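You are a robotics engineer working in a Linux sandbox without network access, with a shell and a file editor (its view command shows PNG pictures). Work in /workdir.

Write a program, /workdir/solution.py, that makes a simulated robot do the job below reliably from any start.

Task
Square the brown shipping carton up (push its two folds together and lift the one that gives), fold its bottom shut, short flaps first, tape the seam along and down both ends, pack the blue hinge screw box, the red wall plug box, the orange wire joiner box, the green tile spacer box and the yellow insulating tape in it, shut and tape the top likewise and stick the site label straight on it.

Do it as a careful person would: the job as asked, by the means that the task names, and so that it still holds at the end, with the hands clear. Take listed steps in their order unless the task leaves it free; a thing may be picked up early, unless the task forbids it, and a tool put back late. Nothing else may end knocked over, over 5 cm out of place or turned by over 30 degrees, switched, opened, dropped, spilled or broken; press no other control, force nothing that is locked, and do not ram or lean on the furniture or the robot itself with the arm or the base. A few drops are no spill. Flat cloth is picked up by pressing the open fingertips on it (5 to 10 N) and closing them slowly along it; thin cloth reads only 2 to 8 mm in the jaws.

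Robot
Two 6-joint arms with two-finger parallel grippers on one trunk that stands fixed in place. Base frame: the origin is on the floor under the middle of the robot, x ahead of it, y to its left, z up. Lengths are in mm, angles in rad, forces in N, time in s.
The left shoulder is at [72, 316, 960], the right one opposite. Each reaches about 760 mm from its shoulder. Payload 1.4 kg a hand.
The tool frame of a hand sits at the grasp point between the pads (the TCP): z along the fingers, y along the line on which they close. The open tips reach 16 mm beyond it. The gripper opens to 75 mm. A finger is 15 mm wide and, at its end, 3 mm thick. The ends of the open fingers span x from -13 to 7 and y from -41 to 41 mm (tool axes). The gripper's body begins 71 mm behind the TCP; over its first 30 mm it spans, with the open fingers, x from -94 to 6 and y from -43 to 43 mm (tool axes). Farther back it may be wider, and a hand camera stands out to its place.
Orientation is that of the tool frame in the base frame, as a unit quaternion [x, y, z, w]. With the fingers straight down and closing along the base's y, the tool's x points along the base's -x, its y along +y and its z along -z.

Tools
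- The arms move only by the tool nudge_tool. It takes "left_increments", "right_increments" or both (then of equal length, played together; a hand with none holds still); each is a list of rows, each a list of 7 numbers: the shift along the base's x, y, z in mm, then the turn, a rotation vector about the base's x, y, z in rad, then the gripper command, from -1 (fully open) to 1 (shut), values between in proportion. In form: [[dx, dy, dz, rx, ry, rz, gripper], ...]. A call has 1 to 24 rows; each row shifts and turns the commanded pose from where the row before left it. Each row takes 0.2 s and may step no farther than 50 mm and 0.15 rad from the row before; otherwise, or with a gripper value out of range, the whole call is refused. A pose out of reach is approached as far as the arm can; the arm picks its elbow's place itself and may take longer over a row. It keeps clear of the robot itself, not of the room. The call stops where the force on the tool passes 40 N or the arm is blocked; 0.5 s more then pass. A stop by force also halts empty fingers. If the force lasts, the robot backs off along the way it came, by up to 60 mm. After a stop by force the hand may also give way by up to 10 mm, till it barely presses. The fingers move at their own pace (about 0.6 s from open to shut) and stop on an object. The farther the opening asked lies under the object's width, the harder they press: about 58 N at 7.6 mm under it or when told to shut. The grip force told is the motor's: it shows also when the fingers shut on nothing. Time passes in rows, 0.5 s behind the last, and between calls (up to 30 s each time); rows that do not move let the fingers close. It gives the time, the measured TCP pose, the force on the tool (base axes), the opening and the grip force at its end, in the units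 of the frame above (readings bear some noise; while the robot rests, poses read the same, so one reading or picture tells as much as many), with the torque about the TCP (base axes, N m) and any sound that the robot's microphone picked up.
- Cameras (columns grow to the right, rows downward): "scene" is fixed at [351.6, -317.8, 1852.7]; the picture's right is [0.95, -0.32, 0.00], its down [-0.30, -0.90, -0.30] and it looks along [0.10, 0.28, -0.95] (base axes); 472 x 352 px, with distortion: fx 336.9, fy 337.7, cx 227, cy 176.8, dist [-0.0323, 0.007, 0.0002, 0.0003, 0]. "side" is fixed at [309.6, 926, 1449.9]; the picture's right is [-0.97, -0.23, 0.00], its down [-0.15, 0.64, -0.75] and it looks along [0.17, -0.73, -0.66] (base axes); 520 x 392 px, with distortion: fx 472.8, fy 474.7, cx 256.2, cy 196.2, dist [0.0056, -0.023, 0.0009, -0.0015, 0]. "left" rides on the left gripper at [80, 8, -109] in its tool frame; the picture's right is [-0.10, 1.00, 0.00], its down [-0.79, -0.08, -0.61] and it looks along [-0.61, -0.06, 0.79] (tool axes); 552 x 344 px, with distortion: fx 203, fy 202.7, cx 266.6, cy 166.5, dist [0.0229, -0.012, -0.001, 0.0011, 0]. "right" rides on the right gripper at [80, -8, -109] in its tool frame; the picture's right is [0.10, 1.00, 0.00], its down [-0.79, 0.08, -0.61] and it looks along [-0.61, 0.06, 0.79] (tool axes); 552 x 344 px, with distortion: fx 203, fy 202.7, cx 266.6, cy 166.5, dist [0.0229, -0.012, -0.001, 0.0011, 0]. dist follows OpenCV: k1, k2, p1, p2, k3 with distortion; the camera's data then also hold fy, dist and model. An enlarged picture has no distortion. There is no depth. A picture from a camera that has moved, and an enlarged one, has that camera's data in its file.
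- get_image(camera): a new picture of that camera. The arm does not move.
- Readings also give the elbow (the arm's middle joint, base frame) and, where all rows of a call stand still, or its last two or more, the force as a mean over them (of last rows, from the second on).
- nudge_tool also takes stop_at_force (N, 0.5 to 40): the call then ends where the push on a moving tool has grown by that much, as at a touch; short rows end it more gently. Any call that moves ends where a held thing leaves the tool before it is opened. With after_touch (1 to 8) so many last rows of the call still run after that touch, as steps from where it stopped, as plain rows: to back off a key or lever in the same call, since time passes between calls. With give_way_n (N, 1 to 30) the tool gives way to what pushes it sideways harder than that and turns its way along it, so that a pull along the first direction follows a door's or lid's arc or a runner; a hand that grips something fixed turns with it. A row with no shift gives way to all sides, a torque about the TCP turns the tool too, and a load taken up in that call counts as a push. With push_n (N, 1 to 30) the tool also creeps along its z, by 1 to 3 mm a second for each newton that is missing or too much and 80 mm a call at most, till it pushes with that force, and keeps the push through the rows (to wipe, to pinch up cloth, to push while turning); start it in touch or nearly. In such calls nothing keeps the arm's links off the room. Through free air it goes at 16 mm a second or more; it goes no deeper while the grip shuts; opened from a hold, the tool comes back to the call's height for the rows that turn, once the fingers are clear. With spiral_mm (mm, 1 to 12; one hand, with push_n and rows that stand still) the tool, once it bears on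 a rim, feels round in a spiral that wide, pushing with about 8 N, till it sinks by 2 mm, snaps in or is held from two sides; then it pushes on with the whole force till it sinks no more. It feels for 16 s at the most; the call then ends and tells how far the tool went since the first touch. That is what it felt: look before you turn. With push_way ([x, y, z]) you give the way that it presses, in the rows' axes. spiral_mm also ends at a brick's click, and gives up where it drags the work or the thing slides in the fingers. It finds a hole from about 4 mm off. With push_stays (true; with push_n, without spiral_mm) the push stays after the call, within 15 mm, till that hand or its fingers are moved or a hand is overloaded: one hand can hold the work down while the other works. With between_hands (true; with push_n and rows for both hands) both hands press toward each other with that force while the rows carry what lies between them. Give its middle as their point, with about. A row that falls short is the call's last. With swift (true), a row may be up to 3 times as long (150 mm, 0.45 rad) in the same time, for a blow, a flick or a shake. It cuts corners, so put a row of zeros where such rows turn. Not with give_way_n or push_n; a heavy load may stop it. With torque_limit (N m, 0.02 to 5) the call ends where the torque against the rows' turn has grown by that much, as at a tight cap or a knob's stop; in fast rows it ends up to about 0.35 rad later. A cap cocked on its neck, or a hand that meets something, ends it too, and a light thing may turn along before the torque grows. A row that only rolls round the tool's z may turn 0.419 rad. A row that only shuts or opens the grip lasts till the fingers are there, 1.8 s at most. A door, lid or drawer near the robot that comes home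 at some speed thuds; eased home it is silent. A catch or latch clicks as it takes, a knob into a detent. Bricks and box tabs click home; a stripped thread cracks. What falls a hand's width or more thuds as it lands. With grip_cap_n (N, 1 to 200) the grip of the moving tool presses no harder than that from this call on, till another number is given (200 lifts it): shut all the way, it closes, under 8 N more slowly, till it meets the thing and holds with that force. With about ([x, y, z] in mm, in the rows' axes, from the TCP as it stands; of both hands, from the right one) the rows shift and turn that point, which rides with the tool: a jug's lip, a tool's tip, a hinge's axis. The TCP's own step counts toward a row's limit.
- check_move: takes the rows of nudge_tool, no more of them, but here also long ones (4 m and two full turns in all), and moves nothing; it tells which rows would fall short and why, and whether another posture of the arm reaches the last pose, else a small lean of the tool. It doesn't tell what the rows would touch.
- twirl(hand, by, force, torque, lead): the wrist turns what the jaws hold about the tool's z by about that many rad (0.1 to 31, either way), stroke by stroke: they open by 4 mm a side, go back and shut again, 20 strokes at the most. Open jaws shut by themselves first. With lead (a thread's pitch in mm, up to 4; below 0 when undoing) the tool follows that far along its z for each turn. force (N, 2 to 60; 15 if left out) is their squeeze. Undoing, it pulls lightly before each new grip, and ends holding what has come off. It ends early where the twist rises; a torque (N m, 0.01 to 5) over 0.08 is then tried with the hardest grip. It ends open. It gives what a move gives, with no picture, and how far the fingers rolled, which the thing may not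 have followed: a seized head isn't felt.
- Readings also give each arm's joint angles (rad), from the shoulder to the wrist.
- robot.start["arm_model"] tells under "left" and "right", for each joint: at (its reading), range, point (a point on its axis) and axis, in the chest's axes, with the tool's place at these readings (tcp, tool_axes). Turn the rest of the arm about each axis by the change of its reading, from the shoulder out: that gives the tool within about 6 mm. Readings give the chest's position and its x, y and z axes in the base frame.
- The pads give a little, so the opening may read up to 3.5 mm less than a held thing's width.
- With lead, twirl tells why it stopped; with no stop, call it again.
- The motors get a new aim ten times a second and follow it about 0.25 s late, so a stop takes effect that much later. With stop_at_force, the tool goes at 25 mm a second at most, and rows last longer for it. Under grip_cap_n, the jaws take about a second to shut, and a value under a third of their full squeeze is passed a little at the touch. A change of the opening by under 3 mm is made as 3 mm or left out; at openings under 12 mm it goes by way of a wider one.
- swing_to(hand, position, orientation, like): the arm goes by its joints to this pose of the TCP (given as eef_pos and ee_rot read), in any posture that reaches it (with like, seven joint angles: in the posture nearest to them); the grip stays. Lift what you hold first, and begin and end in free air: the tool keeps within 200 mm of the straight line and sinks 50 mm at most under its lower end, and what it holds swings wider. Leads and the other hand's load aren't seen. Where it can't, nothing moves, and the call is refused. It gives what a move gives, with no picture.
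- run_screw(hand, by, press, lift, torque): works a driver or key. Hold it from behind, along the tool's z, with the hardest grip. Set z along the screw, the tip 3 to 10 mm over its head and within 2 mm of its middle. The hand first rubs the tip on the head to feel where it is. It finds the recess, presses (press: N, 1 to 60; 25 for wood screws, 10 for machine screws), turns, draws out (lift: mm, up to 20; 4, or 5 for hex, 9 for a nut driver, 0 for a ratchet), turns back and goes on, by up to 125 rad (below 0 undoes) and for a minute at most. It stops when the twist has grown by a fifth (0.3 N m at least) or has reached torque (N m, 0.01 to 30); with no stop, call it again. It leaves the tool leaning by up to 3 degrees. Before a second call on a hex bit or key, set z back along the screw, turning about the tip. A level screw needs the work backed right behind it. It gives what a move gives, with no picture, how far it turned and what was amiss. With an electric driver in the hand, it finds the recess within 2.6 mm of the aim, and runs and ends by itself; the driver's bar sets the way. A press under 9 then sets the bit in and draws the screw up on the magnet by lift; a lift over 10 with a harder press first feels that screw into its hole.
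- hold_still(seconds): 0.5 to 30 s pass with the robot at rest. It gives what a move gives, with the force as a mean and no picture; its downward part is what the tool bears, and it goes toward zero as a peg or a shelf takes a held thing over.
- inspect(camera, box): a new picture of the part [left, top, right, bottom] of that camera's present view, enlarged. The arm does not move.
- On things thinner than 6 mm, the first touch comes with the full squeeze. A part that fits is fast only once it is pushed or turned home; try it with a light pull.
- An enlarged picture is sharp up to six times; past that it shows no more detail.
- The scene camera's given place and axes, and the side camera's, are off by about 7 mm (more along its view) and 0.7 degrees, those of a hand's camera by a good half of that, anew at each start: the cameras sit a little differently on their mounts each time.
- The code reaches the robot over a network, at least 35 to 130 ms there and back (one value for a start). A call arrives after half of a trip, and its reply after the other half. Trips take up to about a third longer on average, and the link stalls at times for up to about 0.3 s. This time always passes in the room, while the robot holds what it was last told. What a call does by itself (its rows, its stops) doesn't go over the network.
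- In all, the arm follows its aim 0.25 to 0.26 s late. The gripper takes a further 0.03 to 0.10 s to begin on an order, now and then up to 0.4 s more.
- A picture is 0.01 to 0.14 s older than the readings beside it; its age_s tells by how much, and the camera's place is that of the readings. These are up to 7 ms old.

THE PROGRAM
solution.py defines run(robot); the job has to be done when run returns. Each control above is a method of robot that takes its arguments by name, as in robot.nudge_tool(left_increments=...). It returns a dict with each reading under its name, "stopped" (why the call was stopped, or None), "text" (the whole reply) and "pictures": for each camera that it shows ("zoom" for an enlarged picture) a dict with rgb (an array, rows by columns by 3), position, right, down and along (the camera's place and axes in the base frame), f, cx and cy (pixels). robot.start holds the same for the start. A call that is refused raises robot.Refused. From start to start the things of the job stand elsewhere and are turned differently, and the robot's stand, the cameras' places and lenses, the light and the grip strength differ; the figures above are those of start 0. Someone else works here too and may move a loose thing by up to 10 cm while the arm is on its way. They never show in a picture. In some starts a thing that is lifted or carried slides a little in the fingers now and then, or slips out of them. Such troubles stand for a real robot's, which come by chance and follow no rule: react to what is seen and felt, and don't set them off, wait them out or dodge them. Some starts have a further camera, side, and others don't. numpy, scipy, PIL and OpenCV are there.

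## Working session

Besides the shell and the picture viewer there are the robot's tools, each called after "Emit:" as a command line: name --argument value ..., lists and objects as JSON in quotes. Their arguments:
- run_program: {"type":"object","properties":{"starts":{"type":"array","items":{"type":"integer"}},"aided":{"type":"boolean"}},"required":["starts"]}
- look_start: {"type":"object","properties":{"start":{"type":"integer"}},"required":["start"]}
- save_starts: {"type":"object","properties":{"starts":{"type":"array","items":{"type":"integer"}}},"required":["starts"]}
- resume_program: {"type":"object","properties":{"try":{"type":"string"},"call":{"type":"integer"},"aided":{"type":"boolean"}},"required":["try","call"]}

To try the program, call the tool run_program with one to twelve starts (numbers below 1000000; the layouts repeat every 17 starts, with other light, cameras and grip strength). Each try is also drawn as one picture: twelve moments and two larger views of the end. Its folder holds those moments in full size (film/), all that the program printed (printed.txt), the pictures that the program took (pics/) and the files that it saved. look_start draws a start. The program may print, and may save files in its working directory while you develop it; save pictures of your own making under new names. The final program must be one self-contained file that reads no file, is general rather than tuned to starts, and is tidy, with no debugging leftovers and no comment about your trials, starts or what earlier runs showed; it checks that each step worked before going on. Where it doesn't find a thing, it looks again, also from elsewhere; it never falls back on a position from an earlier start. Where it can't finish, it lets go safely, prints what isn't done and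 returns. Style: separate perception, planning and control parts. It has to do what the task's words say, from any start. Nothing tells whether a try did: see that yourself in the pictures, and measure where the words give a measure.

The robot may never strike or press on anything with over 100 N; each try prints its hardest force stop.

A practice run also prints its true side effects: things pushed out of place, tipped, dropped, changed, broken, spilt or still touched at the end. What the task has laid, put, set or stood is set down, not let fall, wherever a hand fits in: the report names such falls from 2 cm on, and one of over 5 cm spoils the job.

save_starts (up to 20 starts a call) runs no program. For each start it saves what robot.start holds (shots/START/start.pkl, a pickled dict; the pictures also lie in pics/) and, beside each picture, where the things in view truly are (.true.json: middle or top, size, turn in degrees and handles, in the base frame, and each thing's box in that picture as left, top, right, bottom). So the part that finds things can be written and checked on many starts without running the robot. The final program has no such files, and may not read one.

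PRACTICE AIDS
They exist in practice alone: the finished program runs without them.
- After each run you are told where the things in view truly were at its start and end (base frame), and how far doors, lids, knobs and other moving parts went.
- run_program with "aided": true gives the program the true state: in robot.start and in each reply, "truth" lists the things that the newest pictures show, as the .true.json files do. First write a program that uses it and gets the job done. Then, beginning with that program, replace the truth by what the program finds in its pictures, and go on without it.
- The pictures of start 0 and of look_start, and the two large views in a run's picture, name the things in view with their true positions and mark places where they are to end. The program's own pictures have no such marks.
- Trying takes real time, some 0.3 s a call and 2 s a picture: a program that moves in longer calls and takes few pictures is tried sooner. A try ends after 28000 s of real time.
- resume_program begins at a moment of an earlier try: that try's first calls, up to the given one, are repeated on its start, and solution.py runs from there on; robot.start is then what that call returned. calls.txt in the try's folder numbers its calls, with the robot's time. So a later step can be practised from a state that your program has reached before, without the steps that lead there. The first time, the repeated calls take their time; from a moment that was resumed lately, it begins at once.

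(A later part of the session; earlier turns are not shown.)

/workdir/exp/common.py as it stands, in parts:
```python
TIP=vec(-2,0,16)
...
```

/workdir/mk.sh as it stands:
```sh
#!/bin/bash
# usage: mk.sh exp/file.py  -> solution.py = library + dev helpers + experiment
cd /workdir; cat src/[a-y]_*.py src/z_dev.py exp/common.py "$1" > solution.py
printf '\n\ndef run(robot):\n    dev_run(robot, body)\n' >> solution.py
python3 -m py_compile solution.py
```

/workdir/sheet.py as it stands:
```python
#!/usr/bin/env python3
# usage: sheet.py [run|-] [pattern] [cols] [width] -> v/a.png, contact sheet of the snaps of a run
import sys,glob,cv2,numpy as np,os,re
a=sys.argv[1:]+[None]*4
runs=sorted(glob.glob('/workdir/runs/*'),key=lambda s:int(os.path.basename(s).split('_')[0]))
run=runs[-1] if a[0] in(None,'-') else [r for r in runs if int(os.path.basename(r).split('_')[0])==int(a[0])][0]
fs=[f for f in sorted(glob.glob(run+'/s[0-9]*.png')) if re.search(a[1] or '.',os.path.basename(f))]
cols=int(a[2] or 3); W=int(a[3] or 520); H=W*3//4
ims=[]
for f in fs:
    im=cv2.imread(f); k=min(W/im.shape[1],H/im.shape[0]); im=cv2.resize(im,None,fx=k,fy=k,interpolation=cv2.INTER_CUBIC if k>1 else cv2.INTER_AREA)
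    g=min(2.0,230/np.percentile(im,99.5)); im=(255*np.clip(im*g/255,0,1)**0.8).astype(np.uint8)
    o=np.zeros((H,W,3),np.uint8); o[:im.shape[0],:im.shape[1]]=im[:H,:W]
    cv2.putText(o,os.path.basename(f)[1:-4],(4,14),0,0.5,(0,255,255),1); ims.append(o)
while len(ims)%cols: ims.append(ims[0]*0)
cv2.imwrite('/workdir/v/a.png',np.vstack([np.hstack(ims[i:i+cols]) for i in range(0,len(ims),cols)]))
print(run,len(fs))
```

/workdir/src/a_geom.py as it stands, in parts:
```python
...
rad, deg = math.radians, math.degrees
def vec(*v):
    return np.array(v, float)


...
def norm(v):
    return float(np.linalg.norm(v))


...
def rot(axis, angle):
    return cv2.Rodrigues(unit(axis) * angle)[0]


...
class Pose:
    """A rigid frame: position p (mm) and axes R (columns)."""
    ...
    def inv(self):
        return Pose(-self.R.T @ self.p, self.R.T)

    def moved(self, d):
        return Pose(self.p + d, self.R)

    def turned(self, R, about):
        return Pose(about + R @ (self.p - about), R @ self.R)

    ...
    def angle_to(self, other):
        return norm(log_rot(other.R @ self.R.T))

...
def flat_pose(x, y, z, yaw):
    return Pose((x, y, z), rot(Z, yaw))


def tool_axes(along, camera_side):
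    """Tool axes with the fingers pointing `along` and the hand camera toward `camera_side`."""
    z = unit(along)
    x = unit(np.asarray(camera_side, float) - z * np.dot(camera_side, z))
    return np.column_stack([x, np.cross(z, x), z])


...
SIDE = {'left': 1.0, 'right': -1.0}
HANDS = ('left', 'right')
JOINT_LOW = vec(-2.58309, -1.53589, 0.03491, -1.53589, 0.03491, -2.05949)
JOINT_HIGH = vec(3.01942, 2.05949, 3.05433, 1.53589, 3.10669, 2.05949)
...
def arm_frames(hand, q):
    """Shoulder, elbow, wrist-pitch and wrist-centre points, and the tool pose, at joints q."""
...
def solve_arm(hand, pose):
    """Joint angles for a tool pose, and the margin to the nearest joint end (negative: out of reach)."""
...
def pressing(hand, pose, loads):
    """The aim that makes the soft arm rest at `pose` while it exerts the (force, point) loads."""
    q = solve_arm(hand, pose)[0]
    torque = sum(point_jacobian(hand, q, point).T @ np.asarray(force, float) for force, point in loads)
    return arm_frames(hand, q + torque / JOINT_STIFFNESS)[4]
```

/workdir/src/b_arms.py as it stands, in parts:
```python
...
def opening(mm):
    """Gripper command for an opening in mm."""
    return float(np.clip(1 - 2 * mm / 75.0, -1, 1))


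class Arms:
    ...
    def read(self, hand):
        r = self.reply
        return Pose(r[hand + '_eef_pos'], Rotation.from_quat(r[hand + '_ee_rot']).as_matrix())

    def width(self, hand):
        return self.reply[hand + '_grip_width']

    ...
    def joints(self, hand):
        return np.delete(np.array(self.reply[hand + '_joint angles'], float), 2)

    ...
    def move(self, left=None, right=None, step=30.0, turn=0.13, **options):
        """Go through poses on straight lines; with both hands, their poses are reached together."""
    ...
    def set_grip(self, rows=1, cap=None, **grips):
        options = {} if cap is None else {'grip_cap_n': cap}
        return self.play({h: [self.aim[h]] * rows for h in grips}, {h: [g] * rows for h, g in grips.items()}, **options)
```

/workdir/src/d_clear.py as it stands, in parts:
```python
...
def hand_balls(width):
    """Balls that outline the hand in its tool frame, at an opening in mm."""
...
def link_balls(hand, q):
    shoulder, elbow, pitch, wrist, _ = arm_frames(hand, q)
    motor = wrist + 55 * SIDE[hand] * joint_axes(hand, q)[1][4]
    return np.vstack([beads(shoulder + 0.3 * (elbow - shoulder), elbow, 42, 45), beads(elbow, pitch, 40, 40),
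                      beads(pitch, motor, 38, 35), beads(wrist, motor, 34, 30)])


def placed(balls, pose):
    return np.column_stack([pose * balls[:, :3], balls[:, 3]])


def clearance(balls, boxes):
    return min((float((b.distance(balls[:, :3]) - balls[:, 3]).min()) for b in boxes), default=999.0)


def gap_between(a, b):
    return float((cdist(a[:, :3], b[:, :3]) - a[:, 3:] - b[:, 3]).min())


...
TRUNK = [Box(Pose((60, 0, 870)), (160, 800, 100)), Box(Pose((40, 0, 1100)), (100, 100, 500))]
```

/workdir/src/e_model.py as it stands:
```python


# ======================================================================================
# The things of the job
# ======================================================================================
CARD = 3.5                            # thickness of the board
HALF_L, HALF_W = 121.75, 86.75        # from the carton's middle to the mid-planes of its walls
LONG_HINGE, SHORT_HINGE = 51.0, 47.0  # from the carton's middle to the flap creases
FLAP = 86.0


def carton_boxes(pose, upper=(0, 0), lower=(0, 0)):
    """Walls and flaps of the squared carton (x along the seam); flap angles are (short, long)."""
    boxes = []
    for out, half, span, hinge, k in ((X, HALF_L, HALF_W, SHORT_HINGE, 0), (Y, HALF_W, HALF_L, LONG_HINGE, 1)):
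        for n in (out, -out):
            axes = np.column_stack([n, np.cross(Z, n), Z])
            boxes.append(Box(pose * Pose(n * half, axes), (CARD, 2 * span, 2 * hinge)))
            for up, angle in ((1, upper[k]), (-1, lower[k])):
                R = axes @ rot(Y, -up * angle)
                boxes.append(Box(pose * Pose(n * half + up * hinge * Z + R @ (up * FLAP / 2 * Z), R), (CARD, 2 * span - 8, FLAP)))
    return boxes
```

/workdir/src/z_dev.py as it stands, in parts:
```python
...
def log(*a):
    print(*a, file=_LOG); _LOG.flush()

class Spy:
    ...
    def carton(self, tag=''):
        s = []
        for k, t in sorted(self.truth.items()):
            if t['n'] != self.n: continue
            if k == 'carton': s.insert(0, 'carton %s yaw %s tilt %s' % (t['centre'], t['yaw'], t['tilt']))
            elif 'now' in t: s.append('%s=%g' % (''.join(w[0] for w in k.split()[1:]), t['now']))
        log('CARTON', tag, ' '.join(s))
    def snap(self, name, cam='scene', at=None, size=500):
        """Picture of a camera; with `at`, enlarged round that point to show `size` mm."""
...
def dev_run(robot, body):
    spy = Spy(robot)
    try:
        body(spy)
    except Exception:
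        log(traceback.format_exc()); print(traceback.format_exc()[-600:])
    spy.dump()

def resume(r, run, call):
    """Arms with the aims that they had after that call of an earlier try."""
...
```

```bash
cd /workdir && cat > exp/t_turn.py <<'E'
exec(open('exp/offline.py').read())
import itertools
LOW=[Box(Pose((500,500,760)),(600,700,40)),Box(Pose((500,-600,780)),(600,460,72)),Box(Pose((500,-600,770)),(600,860,58))]
def cpose(c,th,lower):
    R=rot(Y,th)@rot(Z,rad(90))   # th=0: upright
    pts=np.array([[0,y,z] for y in(-88,88) for z in (-53 if lower else -137,137)])
    return Pose((c[0],c[1],740-(pts@R.T)[:,2].min()),R)
def sq(hand,C,lam,gam,rho,off):
    s=SIDE[hand]; inward=-s*Y; side=rot(Y,gam)@X
    a=inward*math.cos(lam)+side*math.sin(lam)
    R=tool_axes(a,-inward)@rot(Z,s*rho)
    return Pose(C*vec(0,0,off)-inward*(HALF_L+6)-R@vec(-3,0,16),R)
def score(hand,P,boxes):
    q,m=solve_arm(hand,P)
    if m<0: return m-0.3
    B=np.vstack([placed(hand_balls(0),P),link_balls(hand,q)])
    return min(m,(clearance(B,LOW+TRUNK))/100,clearance(B[(P.inv()*B[:,:3])[:,2]<-30],boxes)/50)
for c in ((450,-30),(410,-30),(490,-30)):
  for t0,cl in((90,0),(180,1),(270,1)):
    ths=[0,20,45,70,90]; Cs=[cpose(c,rad(t0+t),cl) for t in ths]
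    bx=[carton_boxes(C,lower=(rad(90),rad(90)) if cl else (0,0)) for C in Cs]
    for h in HANDS:
        res=[]
        for lam,g0,rho in itertools.product((30,40,50,60),range(0,50,8),range(-180,180,30)):
            sc=9
            for t,C,b in zip(ths,Cs,bx):
                sc=min(sc,score(h,sq(h,C,rad(lam),rad(g0+min(t,70)),rad(rho),13*cl),b))
                if sc<0: break
            res.append((round(float(sc),2),lam,g0,rho))
        print(c,t0,h,sorted(res,reverse=True)[:5])
E
time python3 exp/t_turn.py
```

```text
(450, -30) 90 left [(0.39, 40, 32, -150), (0.38, 50, 32, -150), (0.31, 40, 24, -150), (0.31, 30, 40, -120), (0.31, 30, 32, -150)]
(450, -30) 90 right [(0.26, 50, 32, -150), (0.21, 60, 24, -150), (0.2, 40, 32, -150), (0.18, 50, 24, -150), (0.13, 60, 32, -120)]
(450, -30) 180 left [(0.49, 50, 32, -150), (0.44, 50, 24, -150), (0.43, 50, 32, -120), (0.42, 50, 24, -120), (0.41, 50, 32, -90)]
(450, -30) 180 right [(0.27, 60, 32, -150), (0.27, 60, 32, -180), (0.27, 60, 24, -150), (0.27, 60, 24, -180), (0.26, 60, 32, -90)]
(450, -30) 270 left [(0.31, 60, 32, -150), (0.28, 50, 32, -120), (0.27, 50, 32, -150), (0.25, 60, 32, -120), (0.24, 60, 24, -150)]
(450, -30) 270 right [(0.09, 60, 40, -90), (0.08, 60, 40, -120), (0.08, 60, 32, -120), (0.07, 60, 40, -150), (0.07, 60, 32, -150)]
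(410, -30) 90 left [(0.43, 40, 40, -150), (0.39, 40, 40, -120), (0.39, 40, 32, -150), (0.38, 50, 32, -150), (0.33, 30, 48, -120)]
(410, -30) 90 right [(0.28, 50, 32, -150), (0.24, 40, 40, -150), (0.2, 40, 40, -120), (0.2, 40, 32, -150), (0.19, 50, 40, -150)]
(410, -30) 180 left [(0.46, 50, 40, -150), (0.45, 40, 40, -90), (0.42, 50, 40, -120), (0.42, 50, 32, -120), (0.41, 50, 32, -90)]
(410, -30) 180 right [(0.27, 60, 32, -150), (0.27, 60, 32, -180), (0.27, 50, 40, -90), (0.26, 60, 40, -150), (0.26, 60, 40, -180)]
(410, -30) 270 left [(0.29, 60, 32, -150), (0.28, 50, 32, -120), (0.27, 50, 32, -150), (0.26, 60, 40, -90), (0.25, 60, 40, -120)]
(410, -30) 270 right [(0.09, 60, 40, -90), (0.09, 50, 48, -60), (0.08, 60, 40, -120), (0.08, 60, 32, -120), (0.07, 60, 48, -90)]
(490, -30) 90 left [(0.37, 50, 24, -150), (0.33, 40, 32, -150), (0.31, 40, 24, -150), (0.31, 30, 32, -150), (0.25, 30, 40, -150)]
(490, -30) 90 right [(0.21, 60, 24, -150), (0.18, 50, 24, -150), (0.15, 40, 32, -150), (0.13, 40, 32, 0), (0.12, 40, 24, -150)]
(490, -30) 180 left [(0.49, 50, 24, -150), (0.42, 50, 24, -120), (0.38, 50, 32, -150), (0.37, 40, 24, -120), (0.36, 40, 32, -30)]
(490, -30) 180 right [(0.27, 60, 32, -180), (0.27, 60, 24, -150), (0.27, 60, 24, -180), (0.27, 60, 16, -150), (0.26, 50, 32, -150)]
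(490, -30) 270 left [(0.31, 60, 32, -150), (0.31, 60, 24, -150), (0.3, 50, 24, -150), (0.28, 50, 32, -120), (0.27, 50, 32, -150)]
(490, -30) 270 right [(0.08, 60, 32, -120), (0.07, 60, 32, -150), (0.07, 60, 24, -150), (0.06, 60, 24, -180), (0.06, 50, 32, -120)]
real	0m7.411s
user	0m7.142s
sys	0m0.133s
```

```bash
cd /workdir && cat > src/f_route.py <<'E'


# ======================================================================================
# Planning: free routes in joint space
# ======================================================================================
class Blocked(Exception):
    """A step of the job can't be done."""


LEVER = vec(520, 520, 420, 280, 200, 90)  # mm that the hand moves, at most, for 1 rad of each joint
SWING_LIMIT = rad(84)


def reach_margin(hand, pose):
    """Joint angles for a pose, and how far (rad) they are from any end or from the wrist's dead point."""
    q, margin = solve_arm(hand, pose)
    return q, min(margin, SWING_LIMIT - abs(q[4] - math.pi / 2))


class Space:
    """What one arm, with the given outline of its hand, has to keep clear of."""

    def __init__(self, hand, outline, boxes, other_arm=None):
        self.hand, self.outline, self.other_arm = hand, outline, other_arm
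        self.boxes = list(boxes) + TRUNK + [TABLE]

    def balls(self, q):
        return np.vstack([placed(self.outline, arm_frames(self.hand, q)[4]), link_balls(self.hand, q)])

    def clearance(self, q):
        balls = self.balls(q)
        room = clearance(balls, self.boxes)
        return room if self.other_arm is None else min(room, gap_between(balls, self.other_arm))

    def route(self, start, goal, wanted=30.0):
        """Joint waypoints from start to goal; near a tight end the route only has to gain room."""
        ends = [(q, self.clearance(q)) for q in (start, goal)]

        def length(a, b):
            return norm((a - b) * LEVER)

        def free(a, b):
            t = 0.0
            while t < 1:
                q = a + t * (b - a)
                spare = self.clearance(q) - min([wanted] + [c - 3 + 0.06 * length(q, e) for e, c in ends])
                if spare < 0:
                    return False
                t += max(10.0, 0.6 * spare) / max(length(a, b), 1e-6)
            return True

        if free(start, goal):
            return [goal]
        rng = np.random.default_rng(1)
        low, high = np.maximum(JOINT_LOW + 0.1, vec(-1.3, -1, 0.4, -2, 0.3, -2)), np.minimum(JOINT_HIGH - 0.1, vec(1.3, 1.5, 2.7, 2, 2.84, 2))
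        trees = [[[start]], [[goal]]]
        for turn in range(1500):
            centre = start + rng.random() * (goal - start)
            target = np.clip(centre + rng.normal(size=6) * rng.uniform(30, 220) / LEVER.clip(250), low, high)
            joined = []
            for tree in trees:
                branch = min(tree, key=lambda b: length(b[-1], target))
                if free(branch[-1], target):
                    tree.append(branch + [target])
                    joined.append(tree[-1])
            if len(joined) == 2:
                path = joined[0] + joined[1][-2::-1]
                for _ in range(12):
                    i = int(rng.integers(1, len(path) - 1))
                    tighter = path[i] + rng.uniform(0.2, 0.6) * ((path[i - 1] + path[i + 1]) / 2 - path[i])
                    if free(path[i - 1], tighter) and free(tighter, path[i + 1]):
                        path[i] = tighter
                return path[1:]
        raise Blocked('no free way for the %s arm' % self.hand)

    def poses(self, start, goal):
        """The route as tool poses, about a row apart."""
        out = []
        for q in self.route(start, goal):
            a, b = arm_frames(self.hand, start)[4], arm_frames(self.hand, q)[4]
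            n = math.ceil(max(norm(a.p - b.p) / 36, a.angle_to(b) / 0.12, np.abs(q - start).max() / 0.14, 1))
            out += [arm_frames(self.hand, start + (q - start) * (i + 1) / n)[4] for i in range(n)]
            start = q
        return out
E
cat >> exp/common.py <<'E'
OTHER={'left':'right','right':'left'}
def arm_balls(A,h,extra=None):
    B=[placed(hand_balls(round(A.width(h))),A.read(h)),link_balls(h,A.joints(h))]
    if extra is not None: B.append(placed(extra,A.read(h)))
    return np.vstack(B)
def travel(A,h,goal,boxes,extra=None,oextra=None,comp=None):
    q1,m=reach_margin(h,goal)
    if m<0: raise Blocked('out of reach %s %s %.2f'%(h,goal.p,m))
    o=hand_balls(round(A.width(h)))
    if extra is not None: o=np.vstack([o,extra])
    S=Space(h,o,boxes,arm_balls(A,OTHER[h],oextra))
    q0=A.joints(h); log('   travel',h,'clear %.0f -> %.0f margin %.2f'%(S.clearance(q0),S.clearance(q1),m))
    P=S.poses(q0,q1)
    if comp: P=[comp(p) for p in P]
    return A.go(h,P,step=48,turn=0.145)
def things8():
    B=[Box(flat_pose(x,y,z,rad(a)),s) for x,y,z,a,s in((334,324,759,128,(90,52,38)),(338,191,760,36,(110,70,40)),(647,234,758,154,(75,48,36)),(455,246,757,-9,(85,54,34)),(480,332,749,0,(56,56,19)),(410,-515,777,-90,(120,140,76)))]
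    return B+[Box(Pose((860,-100,900)),(200,500,340))]
GUN8=Box(flat_pose(494,-391,769,rad(2)),(307,125,58))
def true_carton(r):
    """Pose of the squared carton from the truth (x: toward the left wall, z: toward the top)."""
    T=r.truth; n=T['carton']['n']; P=[];Q=[]
    M={'carton':('centre',(0,HALF_W,0)),'carton back wall':('centre',(0,-HALF_W,0)),'carton left wall':('centre',(HALF_L,0,0)),'carton right wall':('centre',(-HALF_L,0,0)),'carton inside':('top',(0,0,-45))}
    for a,u in(('front',(0,HALF_W,LONG_HINGE)),('back',(0,-HALF_W,LONG_HINGE)),('left',(HALF_L,0,SHORT_HINGE)),('right',(-HALF_L,0,SHORT_HINGE))):
        M['carton %s top flap'%a]=('pivot',u); M['carton %s bottom flap'%a]=('pivot',(u[0],u[1],-u[2]))
    for k,(f,u) in M.items():
        if k in T and T[k]['n']==r.n and k!='carton inside': P.append(T[k][f]); Q.append(u)
    P=np.array(P,float);Q=np.array(Q,float)
    R=Rotation.align_vectors(P-P.mean(0),Q-Q.mean(0))[0].as_matrix(); C=Pose(P.mean(0)-R@Q.mean(0),R)
    log('TRUE carton',C.p,'x',100*R[:,0],'z',100*R[:,2],'n',len(P),'res %.1f'%np.abs(C*Q-P).max())
    return C
E
cat > exp/h1.py <<'E'
def pinch_pose(h,C,P,gam,lam=50,rho=-150):
    s=SIDE[h]; inward=-s*C.R[:,0]; f=np.cross(C.R[:,0],Z); side=f*math.cos(rad(gam))-Z*math.sin(rad(gam))
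    a=inward*math.cos(rad(lam))+side*math.sin(rad(lam))
    R=tool_axes(a,-inward)@rot(Z,s*rad(rho))
    return Pose(P-inward*(HALF_L+CARD/2+6)-R@vec(-3,0,16),R),inward
def quarter(r,A,C,closed,dest,F=6):
    boxes=things8()+[GUN8]+carton_boxes(C,lower=(rad(90),rad(90)) if closed else (0,0))
    com=vec(0,0,13*closed); P=C*com
    pre={}
    for h in HANDS:
        T,i=pinch_pose(h,C,P,32); travel(A,h,T.moved(-i*25),boxes); pre[h]=(T,i)
    A.move(**{h:pressing(h,T,[(i*F,T*TIP)]) for h,(T,i) in pre.items()},step=5)
    corners=np.array([[0,y,z] for y in(-88.5,88.5) for z in(-53 if closed else -137,137)])
    yaw=math.atan2(C.R[1,0],C.R[0,0])-math.pi/2
    def at(th,lift,t):
        R=rot(Z,-yaw*t)@rot(C.R[:,0],rad(th))@C.R
        D=Pose((0,0,0),R); low=(D*corners)[:,2].min()
        xy=C.p[:2]+(np.array(dest)-C.p[:2])*t
        return Pose((xy[0],xy[1],740-low+lift),R)
    def go(Ds,gams,dz=0,**k):
        path={h:[] for h in HANDS}
        for D,g in zip(Ds,gams):
            for h in HANDS:
                T,i=pinch_pose(h,D,D*com,g); path[h].append(pressing(h,T,[(i*F+Z*dz,T*TIP)]))
        A.move(**path,step=12,turn=0.07)
    # roll from 70 to 90 about the edge on the table
    end=at(90,0,1); E=end*corners[np.argmin((at(70,0,1)*corners)[:,2])]
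    roll=[end.turned(rot(Y,rad(-a)),E) for a in(20,13,6,0)]
    back=roll[0].p-at(70,0,1).p
    go([at(0,15,0)],[32],0.6); r.snap('lift','side',(450,-30,870),700); true_carton(r)
    ts=np.linspace(0,1,8)[1:]
    go([at(70*t,15,t).moved(back*t) for t in ts],32+70*ts,0.6); r.snap('70','side',(450,-30,870),700); true_carton(r)
    go(roll,[102,100,97,95],-1); r.snap('90','side',(450,-30,870),700); true_carton(r)
    rel={h:pinch_pose(h,end,end*com,95) for h in HANDS}
    A.move(**{h:T.moved(-i*30) for h,(T,i) in rel.items()},step=6)
    r.snap('free','side',(450,-30,870),700); r.carton(); return true_carton(r)
def body(r):
    A=resume(r,9,54)
    T=A.read('left'); A.go('left',[T.moved(Z*12),T.moved(vec(-45,0,25))],step=8)
    r.snap('a','side',(450,-30,870),700); C=true_carton(r)
    C=quarter(r,A,C,0,(450,-30))
E
./mk.sh exp/h1.py; cat runs/009_start8/calls.txt | tail -3 | cut -c1-200
```

```text
53 74.9 s nudge_tool
54 76.4 s nudge_tool
55 76.5 s inspect
```

Emit:
resume_program --try "009_start8" --call 54 --aided true

```text
start 8: the program ran to its end; ended at 80 s after 3 calls; force stops 0; side effects: none; picture: runs/013_start8/film.png
truly, at the start (base frame, mm): brown shipping carton middle [470.0, 0.0, 742.0], turned -90.0 degrees; blue hinge screw box middle [334.0, 324.0, 759.0], turned 128.0 degrees; brown shipping carton inside top [425.0, 0.0, 828.0], turned -90.0 degrees; red wall plug box middle [338.0, 191.0, 760.0], turned 36.0 degrees; orange wire joiner box middle [647.0, 234.0, 758.0], turned 154.0 degrees; green tile spacer box middle [455.0, 246.0, 757.0], turned -9.0 degrees; yellow insulating tape middle [480.0, 332.0, 749.0], turned 23.0 degrees; site label middle [390.0, -515.0, 815.0], turned -90.0 degrees; brown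 shipping carton back bottom flap middle [376.0, -170.0, 752.0], turned to 0.0 degrees (shut 90.0, open 0.0); brown shipping carton front bottom flap middle [376.0, 0.0, 742.0], turned to 0.0 degrees (shut 90.0, open 0.0); brown shipping carton back wall middle [470.0, -170.0, 752.0], turned to 178.0 degrees (shut 90.0, open 0.0); brown shipping carton left bottom flap middle [380.0, 35.0, 749.0], turned to 0.0 degrees (shut 90.0, open 0.0); brown shipping carton left wall middle [470.0, 35.0, 749.0], turned to 2.0 degrees (shut 90.0, open 0.0); brown shipping carton back top flap middle [564.0, -170.0, 752.0], turned to 0.0 degrees (shut 90.0, open 0.0); brown shipping carton right top flap middle [560.0, -205.0, 745.0], turned to -0.0 degrees (shut 90.0, open 0.0); brown shipping carton left top flap middle [560.0, 35.0, 749.0], turned to 0.0 degrees (shut 90.0, open 0.0)
truly, at the end (base frame, mm): brown shipping carton middle [477.0, 8.0, 742.0], turned -89.0 degrees; blue hinge screw box middle [334.0, 324.0, 759.0], turned 128.0 degrees; brown shipping carton inside top [432.0, 8.0, 829.0], turned -89.0 degrees; red wall plug box middle [337.0, 193.0, 760.0], turned 35.0 degrees; orange wire joiner box middle [647.0, 234.0, 758.0], turned 154.0 degrees; green tile spacer box middle [455.0, 246.0, 757.0], turned -9.0 degrees; yellow insulating tape middle [480.0, 332.0, 749.0], turned 23.0 degrees; site label middle [390.0, -515.0, 815.0], turned -90.0 degrees; brown shipping carton front bottom flap middle [383.0, 7.0, 742.0], turned to -0.0 degrees (shut 90.0, open 0.0); brown shipping carton right wall middle [479.0, -113.0, 829.0], turned to 90.6 degrees (shut 90.0, open 0.0); brown shipping carton right bottom flap middle [389.0, -114.0, 829.0], turned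 to 0.0 degrees (shut 90.0, open 0.0); red tape gun middle [494.0, -391.0, 769.0], turned 2.0 degrees; brown shipping carton back bottom flap middle [383.0, 9.0, 915.0], turned to -0.1 degrees (shut 90.0, open 0.0); brown shipping carton left bottom flap middle [385.0, 129.0, 829.0], turned to 1.3 degrees (shut 90.0, open 0.0); brown shipping carton right top flap middle [569.0, -111.0, 829.0], turned to 0.0 degrees (shut 90.0, open 0.0); brown shipping carton back wall middle [477.0, 10.0, 915.0], turned to 89.4 degrees (shut 90.0, open 0.0)
truly, parts that move: brown shipping carton back bottom flap turns from 90 (shut) to 0 (open) degrees: 0 at the start, -0.1 to 0 on the way, -0.1 at the end; brown shipping carton front bottom flap turns from 90 (shut) to 0 (open) degrees: 0 at the start, 0 to 0 on the way, -0 at the end; brown shipping carton back wall turns from 90 (shut) to 0 (open) degrees: 178 at the start, 45 to 178 on the way, 89.4 at the end; brown shipping carton left bottom flap turns from 90 (shut) to 0 (open) degrees: 0 at the start, 0 to 1.3 on the way, 1.3 at the end; brown shipping carton left wall turns from 90 (shut) to 0 (open) degrees: 2 at the start, 2 to 90.6 on the way, 90.6 at the end; brown shipping carton back top flap turns from 90 (shut) to 0 (open) degrees: 0 at the start, 0 to 0 on the way, 0 at the end; brown shipping carton right top flap turns from 90 (shut) to 0 (open) degrees: -0 at the start, -0 to -0 on the way, 0 at the end; brown shipping carton left top flap turns from 90 (shut) to 0 (open) degrees: 0 at the start, 0 to 0 on the way, 0 at the end
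Traceback (most recent call last):
  File "solution.py", line 524, in dev_run
    body(spy)
    ~~~~^^^^^
  File "solution.py", line 656, in body
    C=quarter(r,A,C,0,(450,-30))
  File "solution.py", line 626, in quarter
    T,i=pinch_pose(h,C,P,32); travel(A,h,T.moved(-i*25),boxes); pre[h]=(T,i)
                              ~~~~~~^^^^^^^^^^^^^^^^^^^^^^^^^^
  File "solution.py", line 592, in travel
    if m<0: raise Blocked('out of reach %s %s %.2f'%(h,goal.p,m))
            ^^^^^^^^^^^^^^^^^^^^^^^^^^^^^^^^^^^^^^^^^^^^^^^^^^^^^
<run_path>.Blocked: out of reach left [344.7 137.5 834.3] -0.08
```

```bash
cd /workdir && ./lg | cut -c1-260; ./sheet.py - . 3 520
```

```text
 #55 t79 nudge L [288. -19.6 779.7] F[0.1 0.7 0.2] w0.0 R [437.6 -255.2 834. ] F[0. -0.9 0.6] w0.0
TRUE carton [428.5 -2.7 828.7] x [-44.5 89.5 -0.3] z [-89.5 -44.5 0.3] n 8 res 92.8
Traceback (most recent call last):
 File "solution.py", line 524, in dev_run
 body(spy)
 ~~~~^^^^^
 File "solution.py", line 656, in body
 C=quarter(r,A,C,0,(450,-30))
 File "solution.py", line 626, in quarter
 T,i=pinch_pose(h,C,P,32); travel(A,h,T.moved(-i*25),boxes); pre[h]=(T,i)
 ~~~~~~^^^^^^^^^^^^^^^^^^^^^^^^^^
 File "solution.py", line 592, in travel
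 if m<0: raise Blocked('out of reach %s %s %.2f'%(h,goal.p,m))
 ^^^^^^^^^^^^^^^^^^^^^^^^^^^^^^^^^^^^^^^^^^^^^^^^^^^^^
<run_path>.Blocked: out of reach left [344.7 137.5 834.3] -0.08

/workdir/runs/013_start8 1
```

View /workdir/v/a.png

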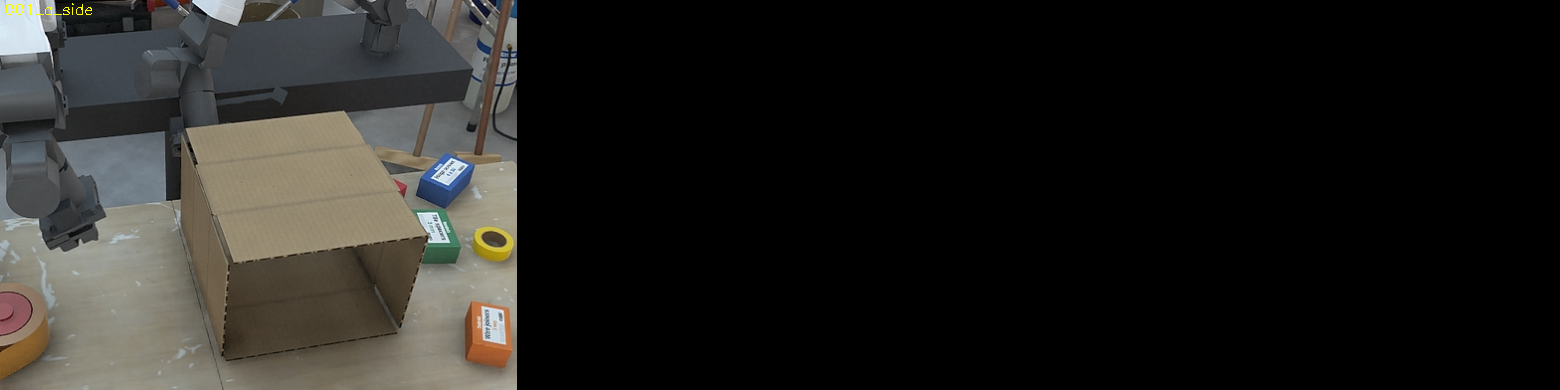

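```bash
cd /workdir && python3 - <<'E'
s=open('exp/common.py').read()
s=s.replace("'carton':('centre',(0,HALF_W,0)),'carton back wall':('centre',(0,-HALF_W,0))","'carton':('centre',(0,-HALF_W,0)),'carton back wall':('centre',(0,HALF_W,0))")
s=s.replace("(('front',(0,HALF_W,LONG_HINGE)),('back',(0,-HALF_W,LONG_HINGE))","(('front',(0,-HALF_W,LONG_HINGE)),('back',(0,HALF_W,LONG_HINGE))")
open('exp/common.py','w').write(s)
s=open('src/z_dev.py').read()
s=s.replace("print(traceback.format_exc()[-600:])","print(traceback.format_exc().splitlines()[-1])")
open('src/z_dev.py','w').write(s)
E
./mk.sh exp/h1.py
```

```text
(no output)
```

Emit:
resume_program --try "009_start8" --call 54 --aided true

```text
start 8: the program ran to its end; ended at 114 s after 16 calls; force stops 0; side effects: px carton back bottom is still touched; picture: runs/014_start8/film.png
truly, at the start (base frame, mm): brown shipping carton middle [470.0, 0.0, 742.0], turned -90.0 degrees; blue hinge screw box middle [334.0, 324.0, 759.0], turned 128.0 degrees; brown shipping carton inside top [425.0, 0.0, 828.0], turned -90.0 degrees; red wall plug box middle [338.0, 191.0, 760.0], turned 36.0 degrees; orange wire joiner box middle [647.0, 234.0, 758.0], turned 154.0 degrees; green tile spacer box middle [455.0, 246.0, 757.0], turned -9.0 degrees; yellow insulating tape middle [480.0, 332.0, 749.0], turned 23.0 degrees; site label middle [390.0, -515.0, 815.0], turned -90.0 degrees; brown shipping carton back bottom flap middle [376.0, -170.0, 752.0], turned to 0.0 degrees (shut 90.0, open 0.0); brown shipping carton front bottom flap middle [376.0, 0.0, 742.0], turned to 0.0 degrees (shut 90.0, open 0.0); brown shipping carton back wall middle [470.0, -170.0, 752.0], turned to 178.0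 degrees (shut 90.0, open 0.0); brown shipping carton left bottom flap middle [380.0, 35.0, 749.0], turned to 0.0 degrees (shut 90.0, open 0.0); brown shipping carton left wall middle [470.0, 35.0, 749.0], turned to 2.0 degrees (shut 90.0, open 0.0); brown shipping carton back top flap middle [564.0, -170.0, 752.0], turned to 0.0 degrees (shut 90.0, open 0.0); brown shipping carton right top flap middle [560.0, -205.0, 745.0], turned to -0.0 degrees (shut 90.0, open 0.0); brown shipping carton left top flap middle [560.0, 35.0, 749.0], turned to 0.0 degrees (shut 90.0, open 0.0)
truly, at the end (base frame, mm): brown shipping carton middle [501.0, 98.0, 742.0], turned -100.0 degrees; blue hinge screw box middle [334.0, 324.0, 759.0], turned 128.0 degrees; red wall plug box middle [329.0, 209.0, 760.0], turned 43.0 degrees; orange wire joiner box middle [647.0, 234.0, 758.0], turned 154.0 degrees; green tile spacer box middle [456.0, 257.0, 757.0], turned -8.0 degrees; yellow insulating tape middle [480.0, 332.0, 749.0], turned 23.0 degrees; site label middle [390.0, -515.0, 815.0], turned -90.0 degrees; brown shipping carton left bottom flap middle [425.0, 184.0, 813.0], turned to 1.3 degrees (shut 90.0, open 0.0); brown shipping carton left wall middle [513.0, 169.0, 814.0], turned to 54.4 degrees (shut 90.0, open 0.0); brown shipping carton back bottom flap middle [391.0, 17.0, 883.0], turned to 0.8 degrees (shut 90.0, open 0.0); brown shipping carton back wall middle [484.0, 1.0, 884.0], turned to 125.6 degrees (shut 90.0, open 0.0); brown shipping carton right wall middle [471.0, -70.0, 812.0], turned to 54.4 degrees (shut 90.0, open 0.0); brown shipping carton front bottom flap middle [408.0, 114.0, 742.0], turned to 0.0 degrees (shut 90.0, open 0.0); brown shipping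 carton right bottom flap middle [383.0, -55.0, 812.0], turned to 0.0 degrees (shut 90.0, open 0.0); brown shipping carton right top flap middle [560.0, -86.0, 812.0], turned to 0.0 degrees (shut 90.0, open 0.0); brown shipping carton left top flap middle [602.0, 154.0, 814.0], turned to 0.0 degrees (shut 90.0, open 0.0)
truly, parts that move: brown shipping carton back bottom flap turns from 90 (shut) to 0 (open) degrees: 0 at the start, -0.1 to 0.8 on the way, 0.8 at the end; brown shipping carton front bottom flap turns from 90 (shut) to 0 (open) degrees: 0 at the start, 0 to 0 on the way, 0 at the end; brown shipping carton back wall turns from 90 (shut) to 0 (open) degrees: 178 at the start, 89.4 to 178 on the way, 125.6 at the end; brown shipping carton left bottom flap turns from 90 (shut) to 0 (open) degrees: 0 at the start, 0 to 1.3 on the way, 1.3 at the end; brown shipping carton left wall turns from 90 (shut) to 0 (open) degrees: 2 at the start, 2 to 90.6 on the way, 54.4 at the end; brown shipping carton back top flap turns from 90 (shut) to 0 (open) degrees: 0 at the start, 0 to 0 on the way, 0 at the end; brown shipping carton right top flap turns from 90 (shut) to 0 (open) degrees: -0 at the start, -0 to -0 on the way, 0 at the end; brown shipping carton left top flap turns from 90 (shut) to 0 (open) degrees: 0 at the start, 0 to 0 on the way, 0 at the end
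```

```bash
cd /workdir && ./lg | cut -c1-260; ./sheet.py - . 3 520
```

```text
 #55 t79 nudge L [288. -19.6 779.7] F[0.1 0.7 0.2] w0.0 R [437.6 -255.2 834. ] F[0. -0.9 0.6] w0.0
TRUE carton [476.9 9.1 828.6] x [-1.4 100. -0.4] z [100. 1.4 -0.1] n 8 res 0.8
 travel left clear 2 -> 26 margin 0.65
 #58 t87 nudge L [300.6 -108.5 1113.8] F[1.2 -0.4 -0.5] w0.0 R [437.5 -255.4 833.8] F[0.4 0.7 0.8] w0.0
 #59 t93 nudge L [549. 150.6 1205. ] F[-2.3 1.6 -1. ] w0.0 R [437.4 -255.5 833.6] F[0. -0.3 1.1] w0.0
 #60 t97 nudge L [463.1 172. 833.9] F[0.2 0. 0.4] w0.0 R [437.3 -255.6 833.6] F[-0.5 0.4 0.8] w0.0
 travel right clear 63 -> 26 margin 0.69
 #61 t100 nudge L [463.1 172. 833.9] F[0.6 -0.4 0.1] w0.0 R [466.4 -156.5 831.9] F[-0.3 0. -0.9] w0.0
 #62 t103 nudge L [456.5 142.8 836.9] F[-0.8 5.8 1.6] w0.0 R [462. -127.6 836.7] F[-0.2 -4.1 0.9] w0.0
 #63 t104 nudge L [459.6 138.5 856.6] F[0. 2.6 -1.4] w0.0 R [462.7 -124.7 849.3] F[1. -2.7 -1.5] w0.0
TRUE carton [476.9 8.7 830.5] x [-2.8 99.9 1.8] z [100. 2.8 0.7] n 9 res 29.8
 #65 t109 nudge L [396.8 92.7 941. ] F[-1.4 -0.1 0.7] w0.0 R [397.1 -150.9 942. ] F[-1.9 0.3 -0.5] w0.0
TRUE carton [458.1 17. 826.8] x [10.4 99.3 6. ] z [99.4 -10.5 0.9] n 9 res 15.9
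 #67 t112 nudge L [442. 88.4 903.9] F[-5. -0.8 0.9] w0.0 R [443.8 -152.5 901.3] F[1.3 -0.6 0.4] w0.0
TRUE carton [490. 15.5 815.4] x [13.8 97.1 19.6] z [99. -14.2 1. ] n 10 res 33.8
 #69 t114 nudge L [448.3 130.1 900.7] F[-1.7 -1. 1.7] w0.0 R [448.7 -196.9 893.8] F[-1.8 0.5 -0.3] w0.0
CARTON carton [501.0, 98.0, 742.0] yaw -100.0 tilt 0 bbf=0.8 bw=125.6 fbf=0 lbf=1.3 ltf=0 lw=54.4 rbf=0 rtf=0 rw=54.4
TRUE carton [492.2 49.5 813. ] x [17.1 97.3 15.5] z [98.5 -17.3 -0. ] n 10 res 35.4
/workdir/runs/014_start8 5
```

View /workdir/v/a.png

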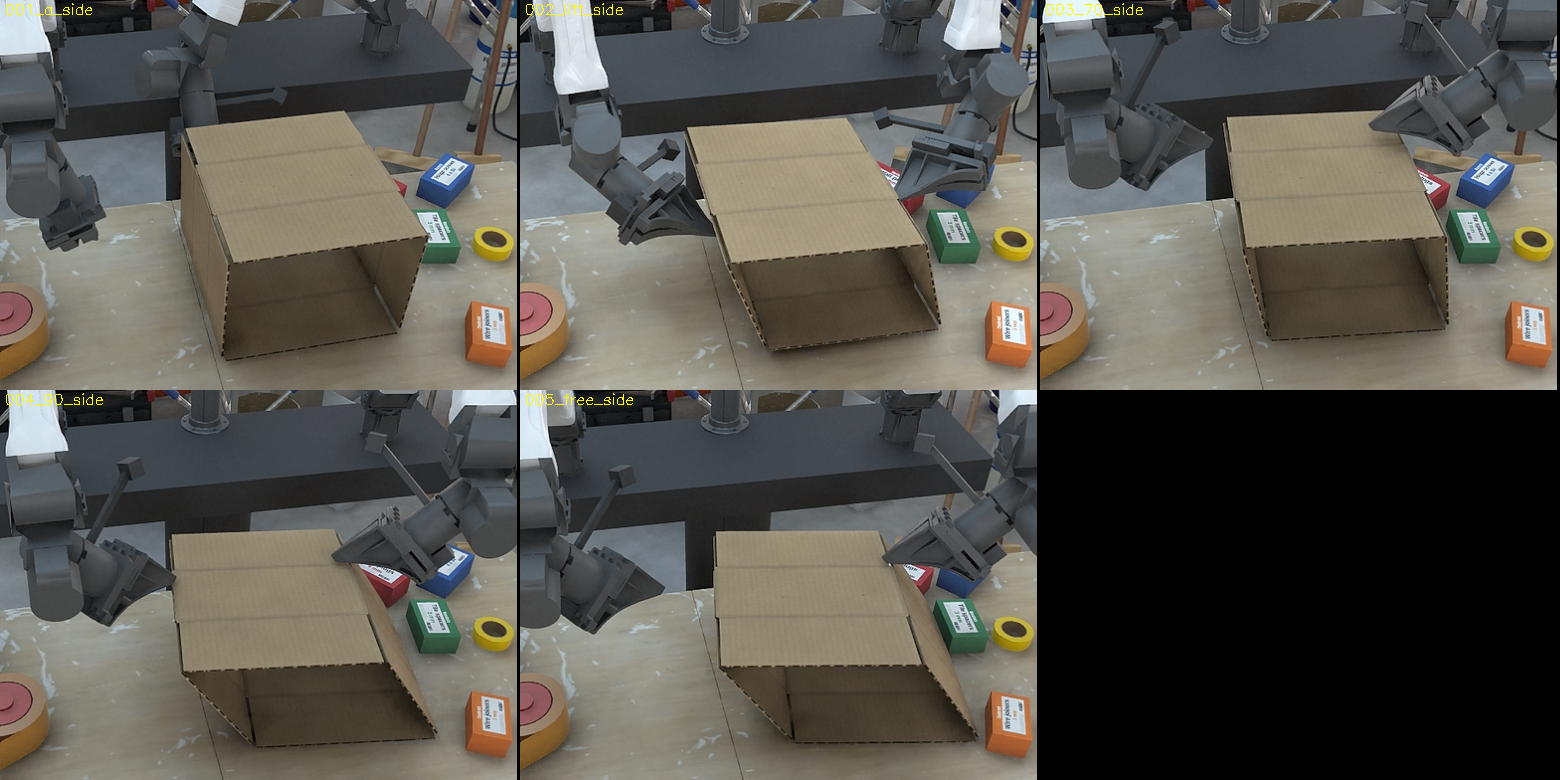

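```bash
cd /workdir
python3 - <<'E'
s=open('/workdir/exp/t_turn.py').read()
i=s.index('def score')
s=s[:i]+'''
def score(hand,P,boxes,w):
    q,m=reach_margin(hand,P)
    if m<0: return np.array([m-0.3,9,9])
    B=np.vstack([placed(hand_balls(w),P),link_balls(hand,q)])
    return np.array([m,(clearance(B,LOW+TRUNK))/100,clearance(B[(P.inv()*B[:,:3])[:,2]<-30],boxes)/50])
for c in ((450,-10),(380,-10),(510,-10)):
  for t0,cl in((90,0),(180,1),(270,1)):
   for tot in (80,):
    ths=[0,20,45,70,tot]; Cs=[cpose(c,rad(t0+t),cl) for t in ths]
    bx=[carton_boxes(C,lower=(rad(90),rad(90)) if cl else (0,0)) for C in Cs]
    for h in HANDS:
        res=[]
        for l0,l1,g0,rho in itertools.product((15,25,35,45),(25,35,45,50),range(-10,60,8),(0,180)):
            sc=np.array([9,9,9.])
            for t,C,b in zip(ths,Cs,bx):
                sc=np.minimum(sc,score(h,sq(h,C,rad(l0+(l1-l0)*t/tot),rad(g0+t),rad(rho),13*cl),b,50))
                if sc.min()<-0.2: break
            res.append((round(float(sc.min()),2),l0,l1,g0,rho,list(np.round(sc*100).astype(int).tolist())))
        print(c,t0,h,sorted(res,reverse=True)[:3])
'''
open('/workdir/exp/t_turn.py','w').write(s)
E
time python3 exp/t_turn.py
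```

```text
(450, -10) 90 left [(0.22, 35, 35, 30, 0, [26, 22, 42]), (0.22, 35, 25, 30, 0, [29, 22, 42]), (0.14, 35, 25, 38, 0, [14, 25, 42])]
(450, -10) 90 right [(0.03, 35, 35, 30, 0, [18, 3, 42]), (0.03, 35, 25, 38, 0, [3, 6, 42]), (0.03, 35, 25, 30, 0, [23, 3, 42])]
(450, -10) 180 left [(0.42, 35, 35, 30, 0, [42, 51, 42]), (0.42, 25, 35, 30, 0, [44, 45, 42]), (0.38, 45, 50, 30, 180, [38, 38, 61])]
(450, -10) 180 right [(0.32, 35, 35, 30, 0, [36, 32, 42]), (0.27, 25, 35, 22, 0, [27, 27, 42]), (0.26, 25, 35, 30, 0, [36, 26, 42])]
(450, -10) 270 left [(0.22, 35, 35, 38, 0, [25, 22, 42]), (0.22, 35, 35, 30, 0, [24, 22, 42]), (0.09, 25, 35, 30, 0, [25, 9, 42])]
(450, -10) 270 right [(0.03, 35, 35, 38, 0, [18, 3, 42]), (0.03, 35, 35, 30, 0, [27, 3, 42]), (0.01, 45, 45, 38, 0, [10, 11, 1])]
(380, -10) 90 left [(0.2, 35, 35, 38, 0, [20, 25, 42]), (0.2, 35, 25, 46, 0, [20, 27, 42]), (0.2, 35, 25, 38, 0, [20, 25, 42])]
(380, -10) 90 right [(0.08, 35, 25, 46, 0, [9, 8, 42]), (0.06, 35, 35, 38, 0, [18, 6, 42]), (0.06, 35, 25, 38, 0, [18, 6, 42])]
(380, -10) 180 left [(0.31, 45, 50, 38, 180, [31, 42, 61]), (0.31, 45, 45, 38, 180, [31, 41, 68]), (0.29, 45, 45, 46, 180, [29, 36, 68])]
(380, -10) 180 right [(0.24, 25, 35, 38, 0, [26, 24, 42]), (0.23, 45, 50, 38, 180, [31, 23, 61]), (0.22, 45, 45, 38, 180, [31, 22, 68])]
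(380, -10) 270 left [(0.2, 35, 35, 46, 0, [21, 20, 42]), (0.15, 35, 35, 38, 0, [15, 22, 42]), (0.12, 35, 35, 54, 0, [12, 19, 42])]
(380, -10) 270 right [(0.03, 35, 35, 38, 0, [13, 3, 42]), (0.01, 45, 45, 46, 0, [18, 13, 1]), (0.01, 45, 45, 38, 0, [9, 11, 1])]
(510, -10) 90 left [(0.14, 35, 35, 22, 0, [23, 14, 42]), (0.14, 35, 25, 22, 0, [25, 14, 42]), (0.1, 25, 35, 22, 0, [23, 10, 42])]
(510, -10) 90 right [(-0.01, 45, 45, 22, 0, [7, -1, 1]), (-0.01, 45, 35, 22, 0, [16, -1, 1]), (-0.01, 45, 25, 22, 0, [21, -1, 1])]
(510, -10) 180 left [(0.41, 25, 35, 22, 0, [41, 46, 42]), (0.38, 35, 35, 22, 0, [38, 47, 42]), (0.35, 45, 50, 22, 180, [39, 35, 61])]
(510, -10) 180 right [(0.31, 35, 35, 22, 0, [36, 31, 42]), (0.27, 25, 35, 22, 0, [36, 27, 42]), (0.21, 25, 35, 14, 0, [21, 21, 42])]
(510, -10) 270 left [(0.18, 35, 35, 30, 0, [18, 22, 42]), (0.14, 35, 35, 22, 0, [20, 14, 42]), (0.1, 25, 35, 22, 0, [24, 10, 42])]
(510, -10) 270 right [(0.03, 35, 35, 30, 0, [11, 3, 42]), (0.01, 45, 35, 30, 0, [11, 4, 1]), (-0.01, 45, 45, 22, 0, [19, -1, 1])]
real	0m9.940s
user	0m9.808s
sys	0m0.118s
```

```bash
cd /workdir && python3 - <<'E'
s=open('exp/h1.py').read()
s=s.replace("lam=50,rho=-150","lam=35,rho=0").replace("CARD/2+6)","CARD/2+4)")
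s=s.replace("    pre={}\n","    pre={}; A.set_grip(left=opening(50),right=opening(50))\n")
s=s.replace("at(70,0,1)","at(76,0,1)").replace("(20,13,6,0)","(14,9,4,0)").replace("70*t,","76*t,").replace("32+70*ts","32+76*ts").replace("[102,100,97,95]","[108,113,116,118]").replace("end*com,95","end*com,118")
s=s.replace("    corners=","    r.snap('pinch','side',(450,-30,870),700); true_carton(r); r.carton()\n    corners=")
i=s.index('def body')
open('exp/lib1.py','w').write(s[:i])
open('exp/h1.py','w').write('''def body(r):
    A=resume(r,14,55)
    r.snap('a','side',(450,-30,870),700); C=true_carton(r)
    C=quarter(r,A,C,0,(450,-30))
''')
E
sed -i 's#exp/common.py "\$1"#exp/common.py exp/lib1.py "$1"#' mk.sh; ./mk.sh exp/h1.py
```

```text
(no output)
```

Emit:
resume_program --try "014_start8" --call 55 --aided true

```text
start 8: the program ran to its end; ended at 134 s after 19 calls; force stops 0; side effects: px carton back is still touched; picture: runs/015_start8/film.png
truly, at the start (base frame, mm): brown shipping carton middle [470.0, 0.0, 742.0], turned -90.0 degrees; blue hinge screw box middle [334.0, 324.0, 759.0], turned 128.0 degrees; brown shipping carton inside top [425.0, 0.0, 828.0], turned -90.0 degrees; red wall plug box middle [338.0, 191.0, 760.0], turned 36.0 degrees; orange wire joiner box middle [647.0, 234.0, 758.0], turned 154.0 degrees; green tile spacer box middle [455.0, 246.0, 757.0], turned -9.0 degrees; yellow insulating tape middle [480.0, 332.0, 749.0], turned 23.0 degrees; site label middle [390.0, -515.0, 815.0], turned -90.0 degrees; brown shipping carton back bottom flap middle [376.0, -170.0, 752.0], turned to 0.0 degrees (shut 90.0, open 0.0); brown shipping carton front bottom flap middle [376.0, 0.0, 742.0], turned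 to 0.0 degrees (shut 90.0, open 0.0); brown shipping carton back wall middle [470.0, -170.0, 752.0], turned to 178.0 degrees (shut 90.0, open 0.0); brown shipping carton left bottom flap middle [380.0, 35.0, 749.0], turned to 0.0 degrees (shut 90.0, open 0.0); brown shipping carton left wall middle [470.0, 35.0, 749.0], turned to 2.0 degrees (shut 90.0, open 0.0); brown shipping carton back top flap middle [564.0, -170.0, 752.0], turned to 0.0 degrees (shut 90.0, open 0.0); brown shipping carton right top flap middle [560.0, -205.0, 745.0], turned to -0.0 degrees (shut 90.0, open 0.0); brown shipping carton left top flap middle [560.0, 35.0, 749.0], turned to 0.0 degrees (shut 90.0, open 0.0)
truly, at the end (base frame, mm): brown shipping carton middle [504.0, 10.0, 742.0], turned -81.0 degrees; blue hinge screw box middle [334.0, 324.0, 759.0], turned 128.0 degrees; brown shipping carton inside top [460.0, 3.0, 828.0], turned -81.0 degrees; red wall plug box middle [337.0, 193.0, 760.0], turned 35.0 degrees; orange wire joiner box middle [647.0, 234.0, 758.0], turned 154.0 degrees; green tile spacer box middle [455.0, 246.0, 757.0], turned -9.0 degrees; yellow insulating tape middle [480.0, 332.0, 749.0], turned 23.0 degrees; site label middle [390.0, -515.0, 815.0], turned -90.0 degrees; brown shipping carton back bottom flap middle [431.0, -126.0, 863.0], turned to -0.9 degrees (shut 90.0, open 0.0); brown shipping carton back wall middle [524.0, -111.0, 863.0], turned to 136.5 degrees (shut 90.0, open 0.0); brown shipping carton right bottom flap middle [444.0, -184.0, 801.0], turned to 1.0 degrees (shut 90.0, open 0.0); brown shipping carton left wall middle [495.0, 69.0, 804.0], turned to 43.5 degrees (shut 90.0, open 0.0); brown shipping carton left bottom flap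 middle [406.0, 55.0, 803.0], turned to 1.0 degrees (shut 90.0, open 0.0); brown shipping carton right wall middle [533.0, -170.0, 801.0], turned to 43.5 degrees (shut 90.0, open 0.0); brown shipping carton left top flap middle [584.0, 84.0, 804.0], turned to 0.0 degrees (shut 90.0, open 0.0); brown shipping carton back top flap middle [617.0, -96.0, 863.0], turned to 0.0 degrees (shut 90.0, open 0.0)
truly, parts that move: brown shipping carton back bottom flap turns from 90 (shut) to 0 (open) degrees: 0 at the start, -0.9 to 0 on the way, -0.9 at the end; brown shipping carton front bottom flap turns from 90 (shut) to 0 (open) degrees: 0 at the start, 0 to 0.1 on the way, 0.1 at the end; brown shipping carton back wall turns from 90 (shut) to 0 (open) degrees: 178 at the start, 88.1 to 178 on the way, 136.5 at the end; brown shipping carton left bottom flap turns from 90 (shut) to 0 (open) degrees: 0 at the start, 0 to 1.3 on the way, 1 at the end; brown shipping carton left wall turns from 90 (shut) to 0 (open) degrees: 2 at the start, 2 to 91.9 on the way, 43.5 at the end; brown shipping carton back top flap turns from 90 (shut) to 0 (open) degrees: 0 at the start, 0 to 0 on the way, 0 at the end; brown shipping carton right top flap turns from 90 (shut) to 0 (open) degrees: -0 at the start, -0 to -0 on the way, 0 at the end; brown shipping carton left top flap turns from 90 (shut) to 0 (open) degrees: 0 at the start, 0 to 0 on the way, 0 at the end
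```

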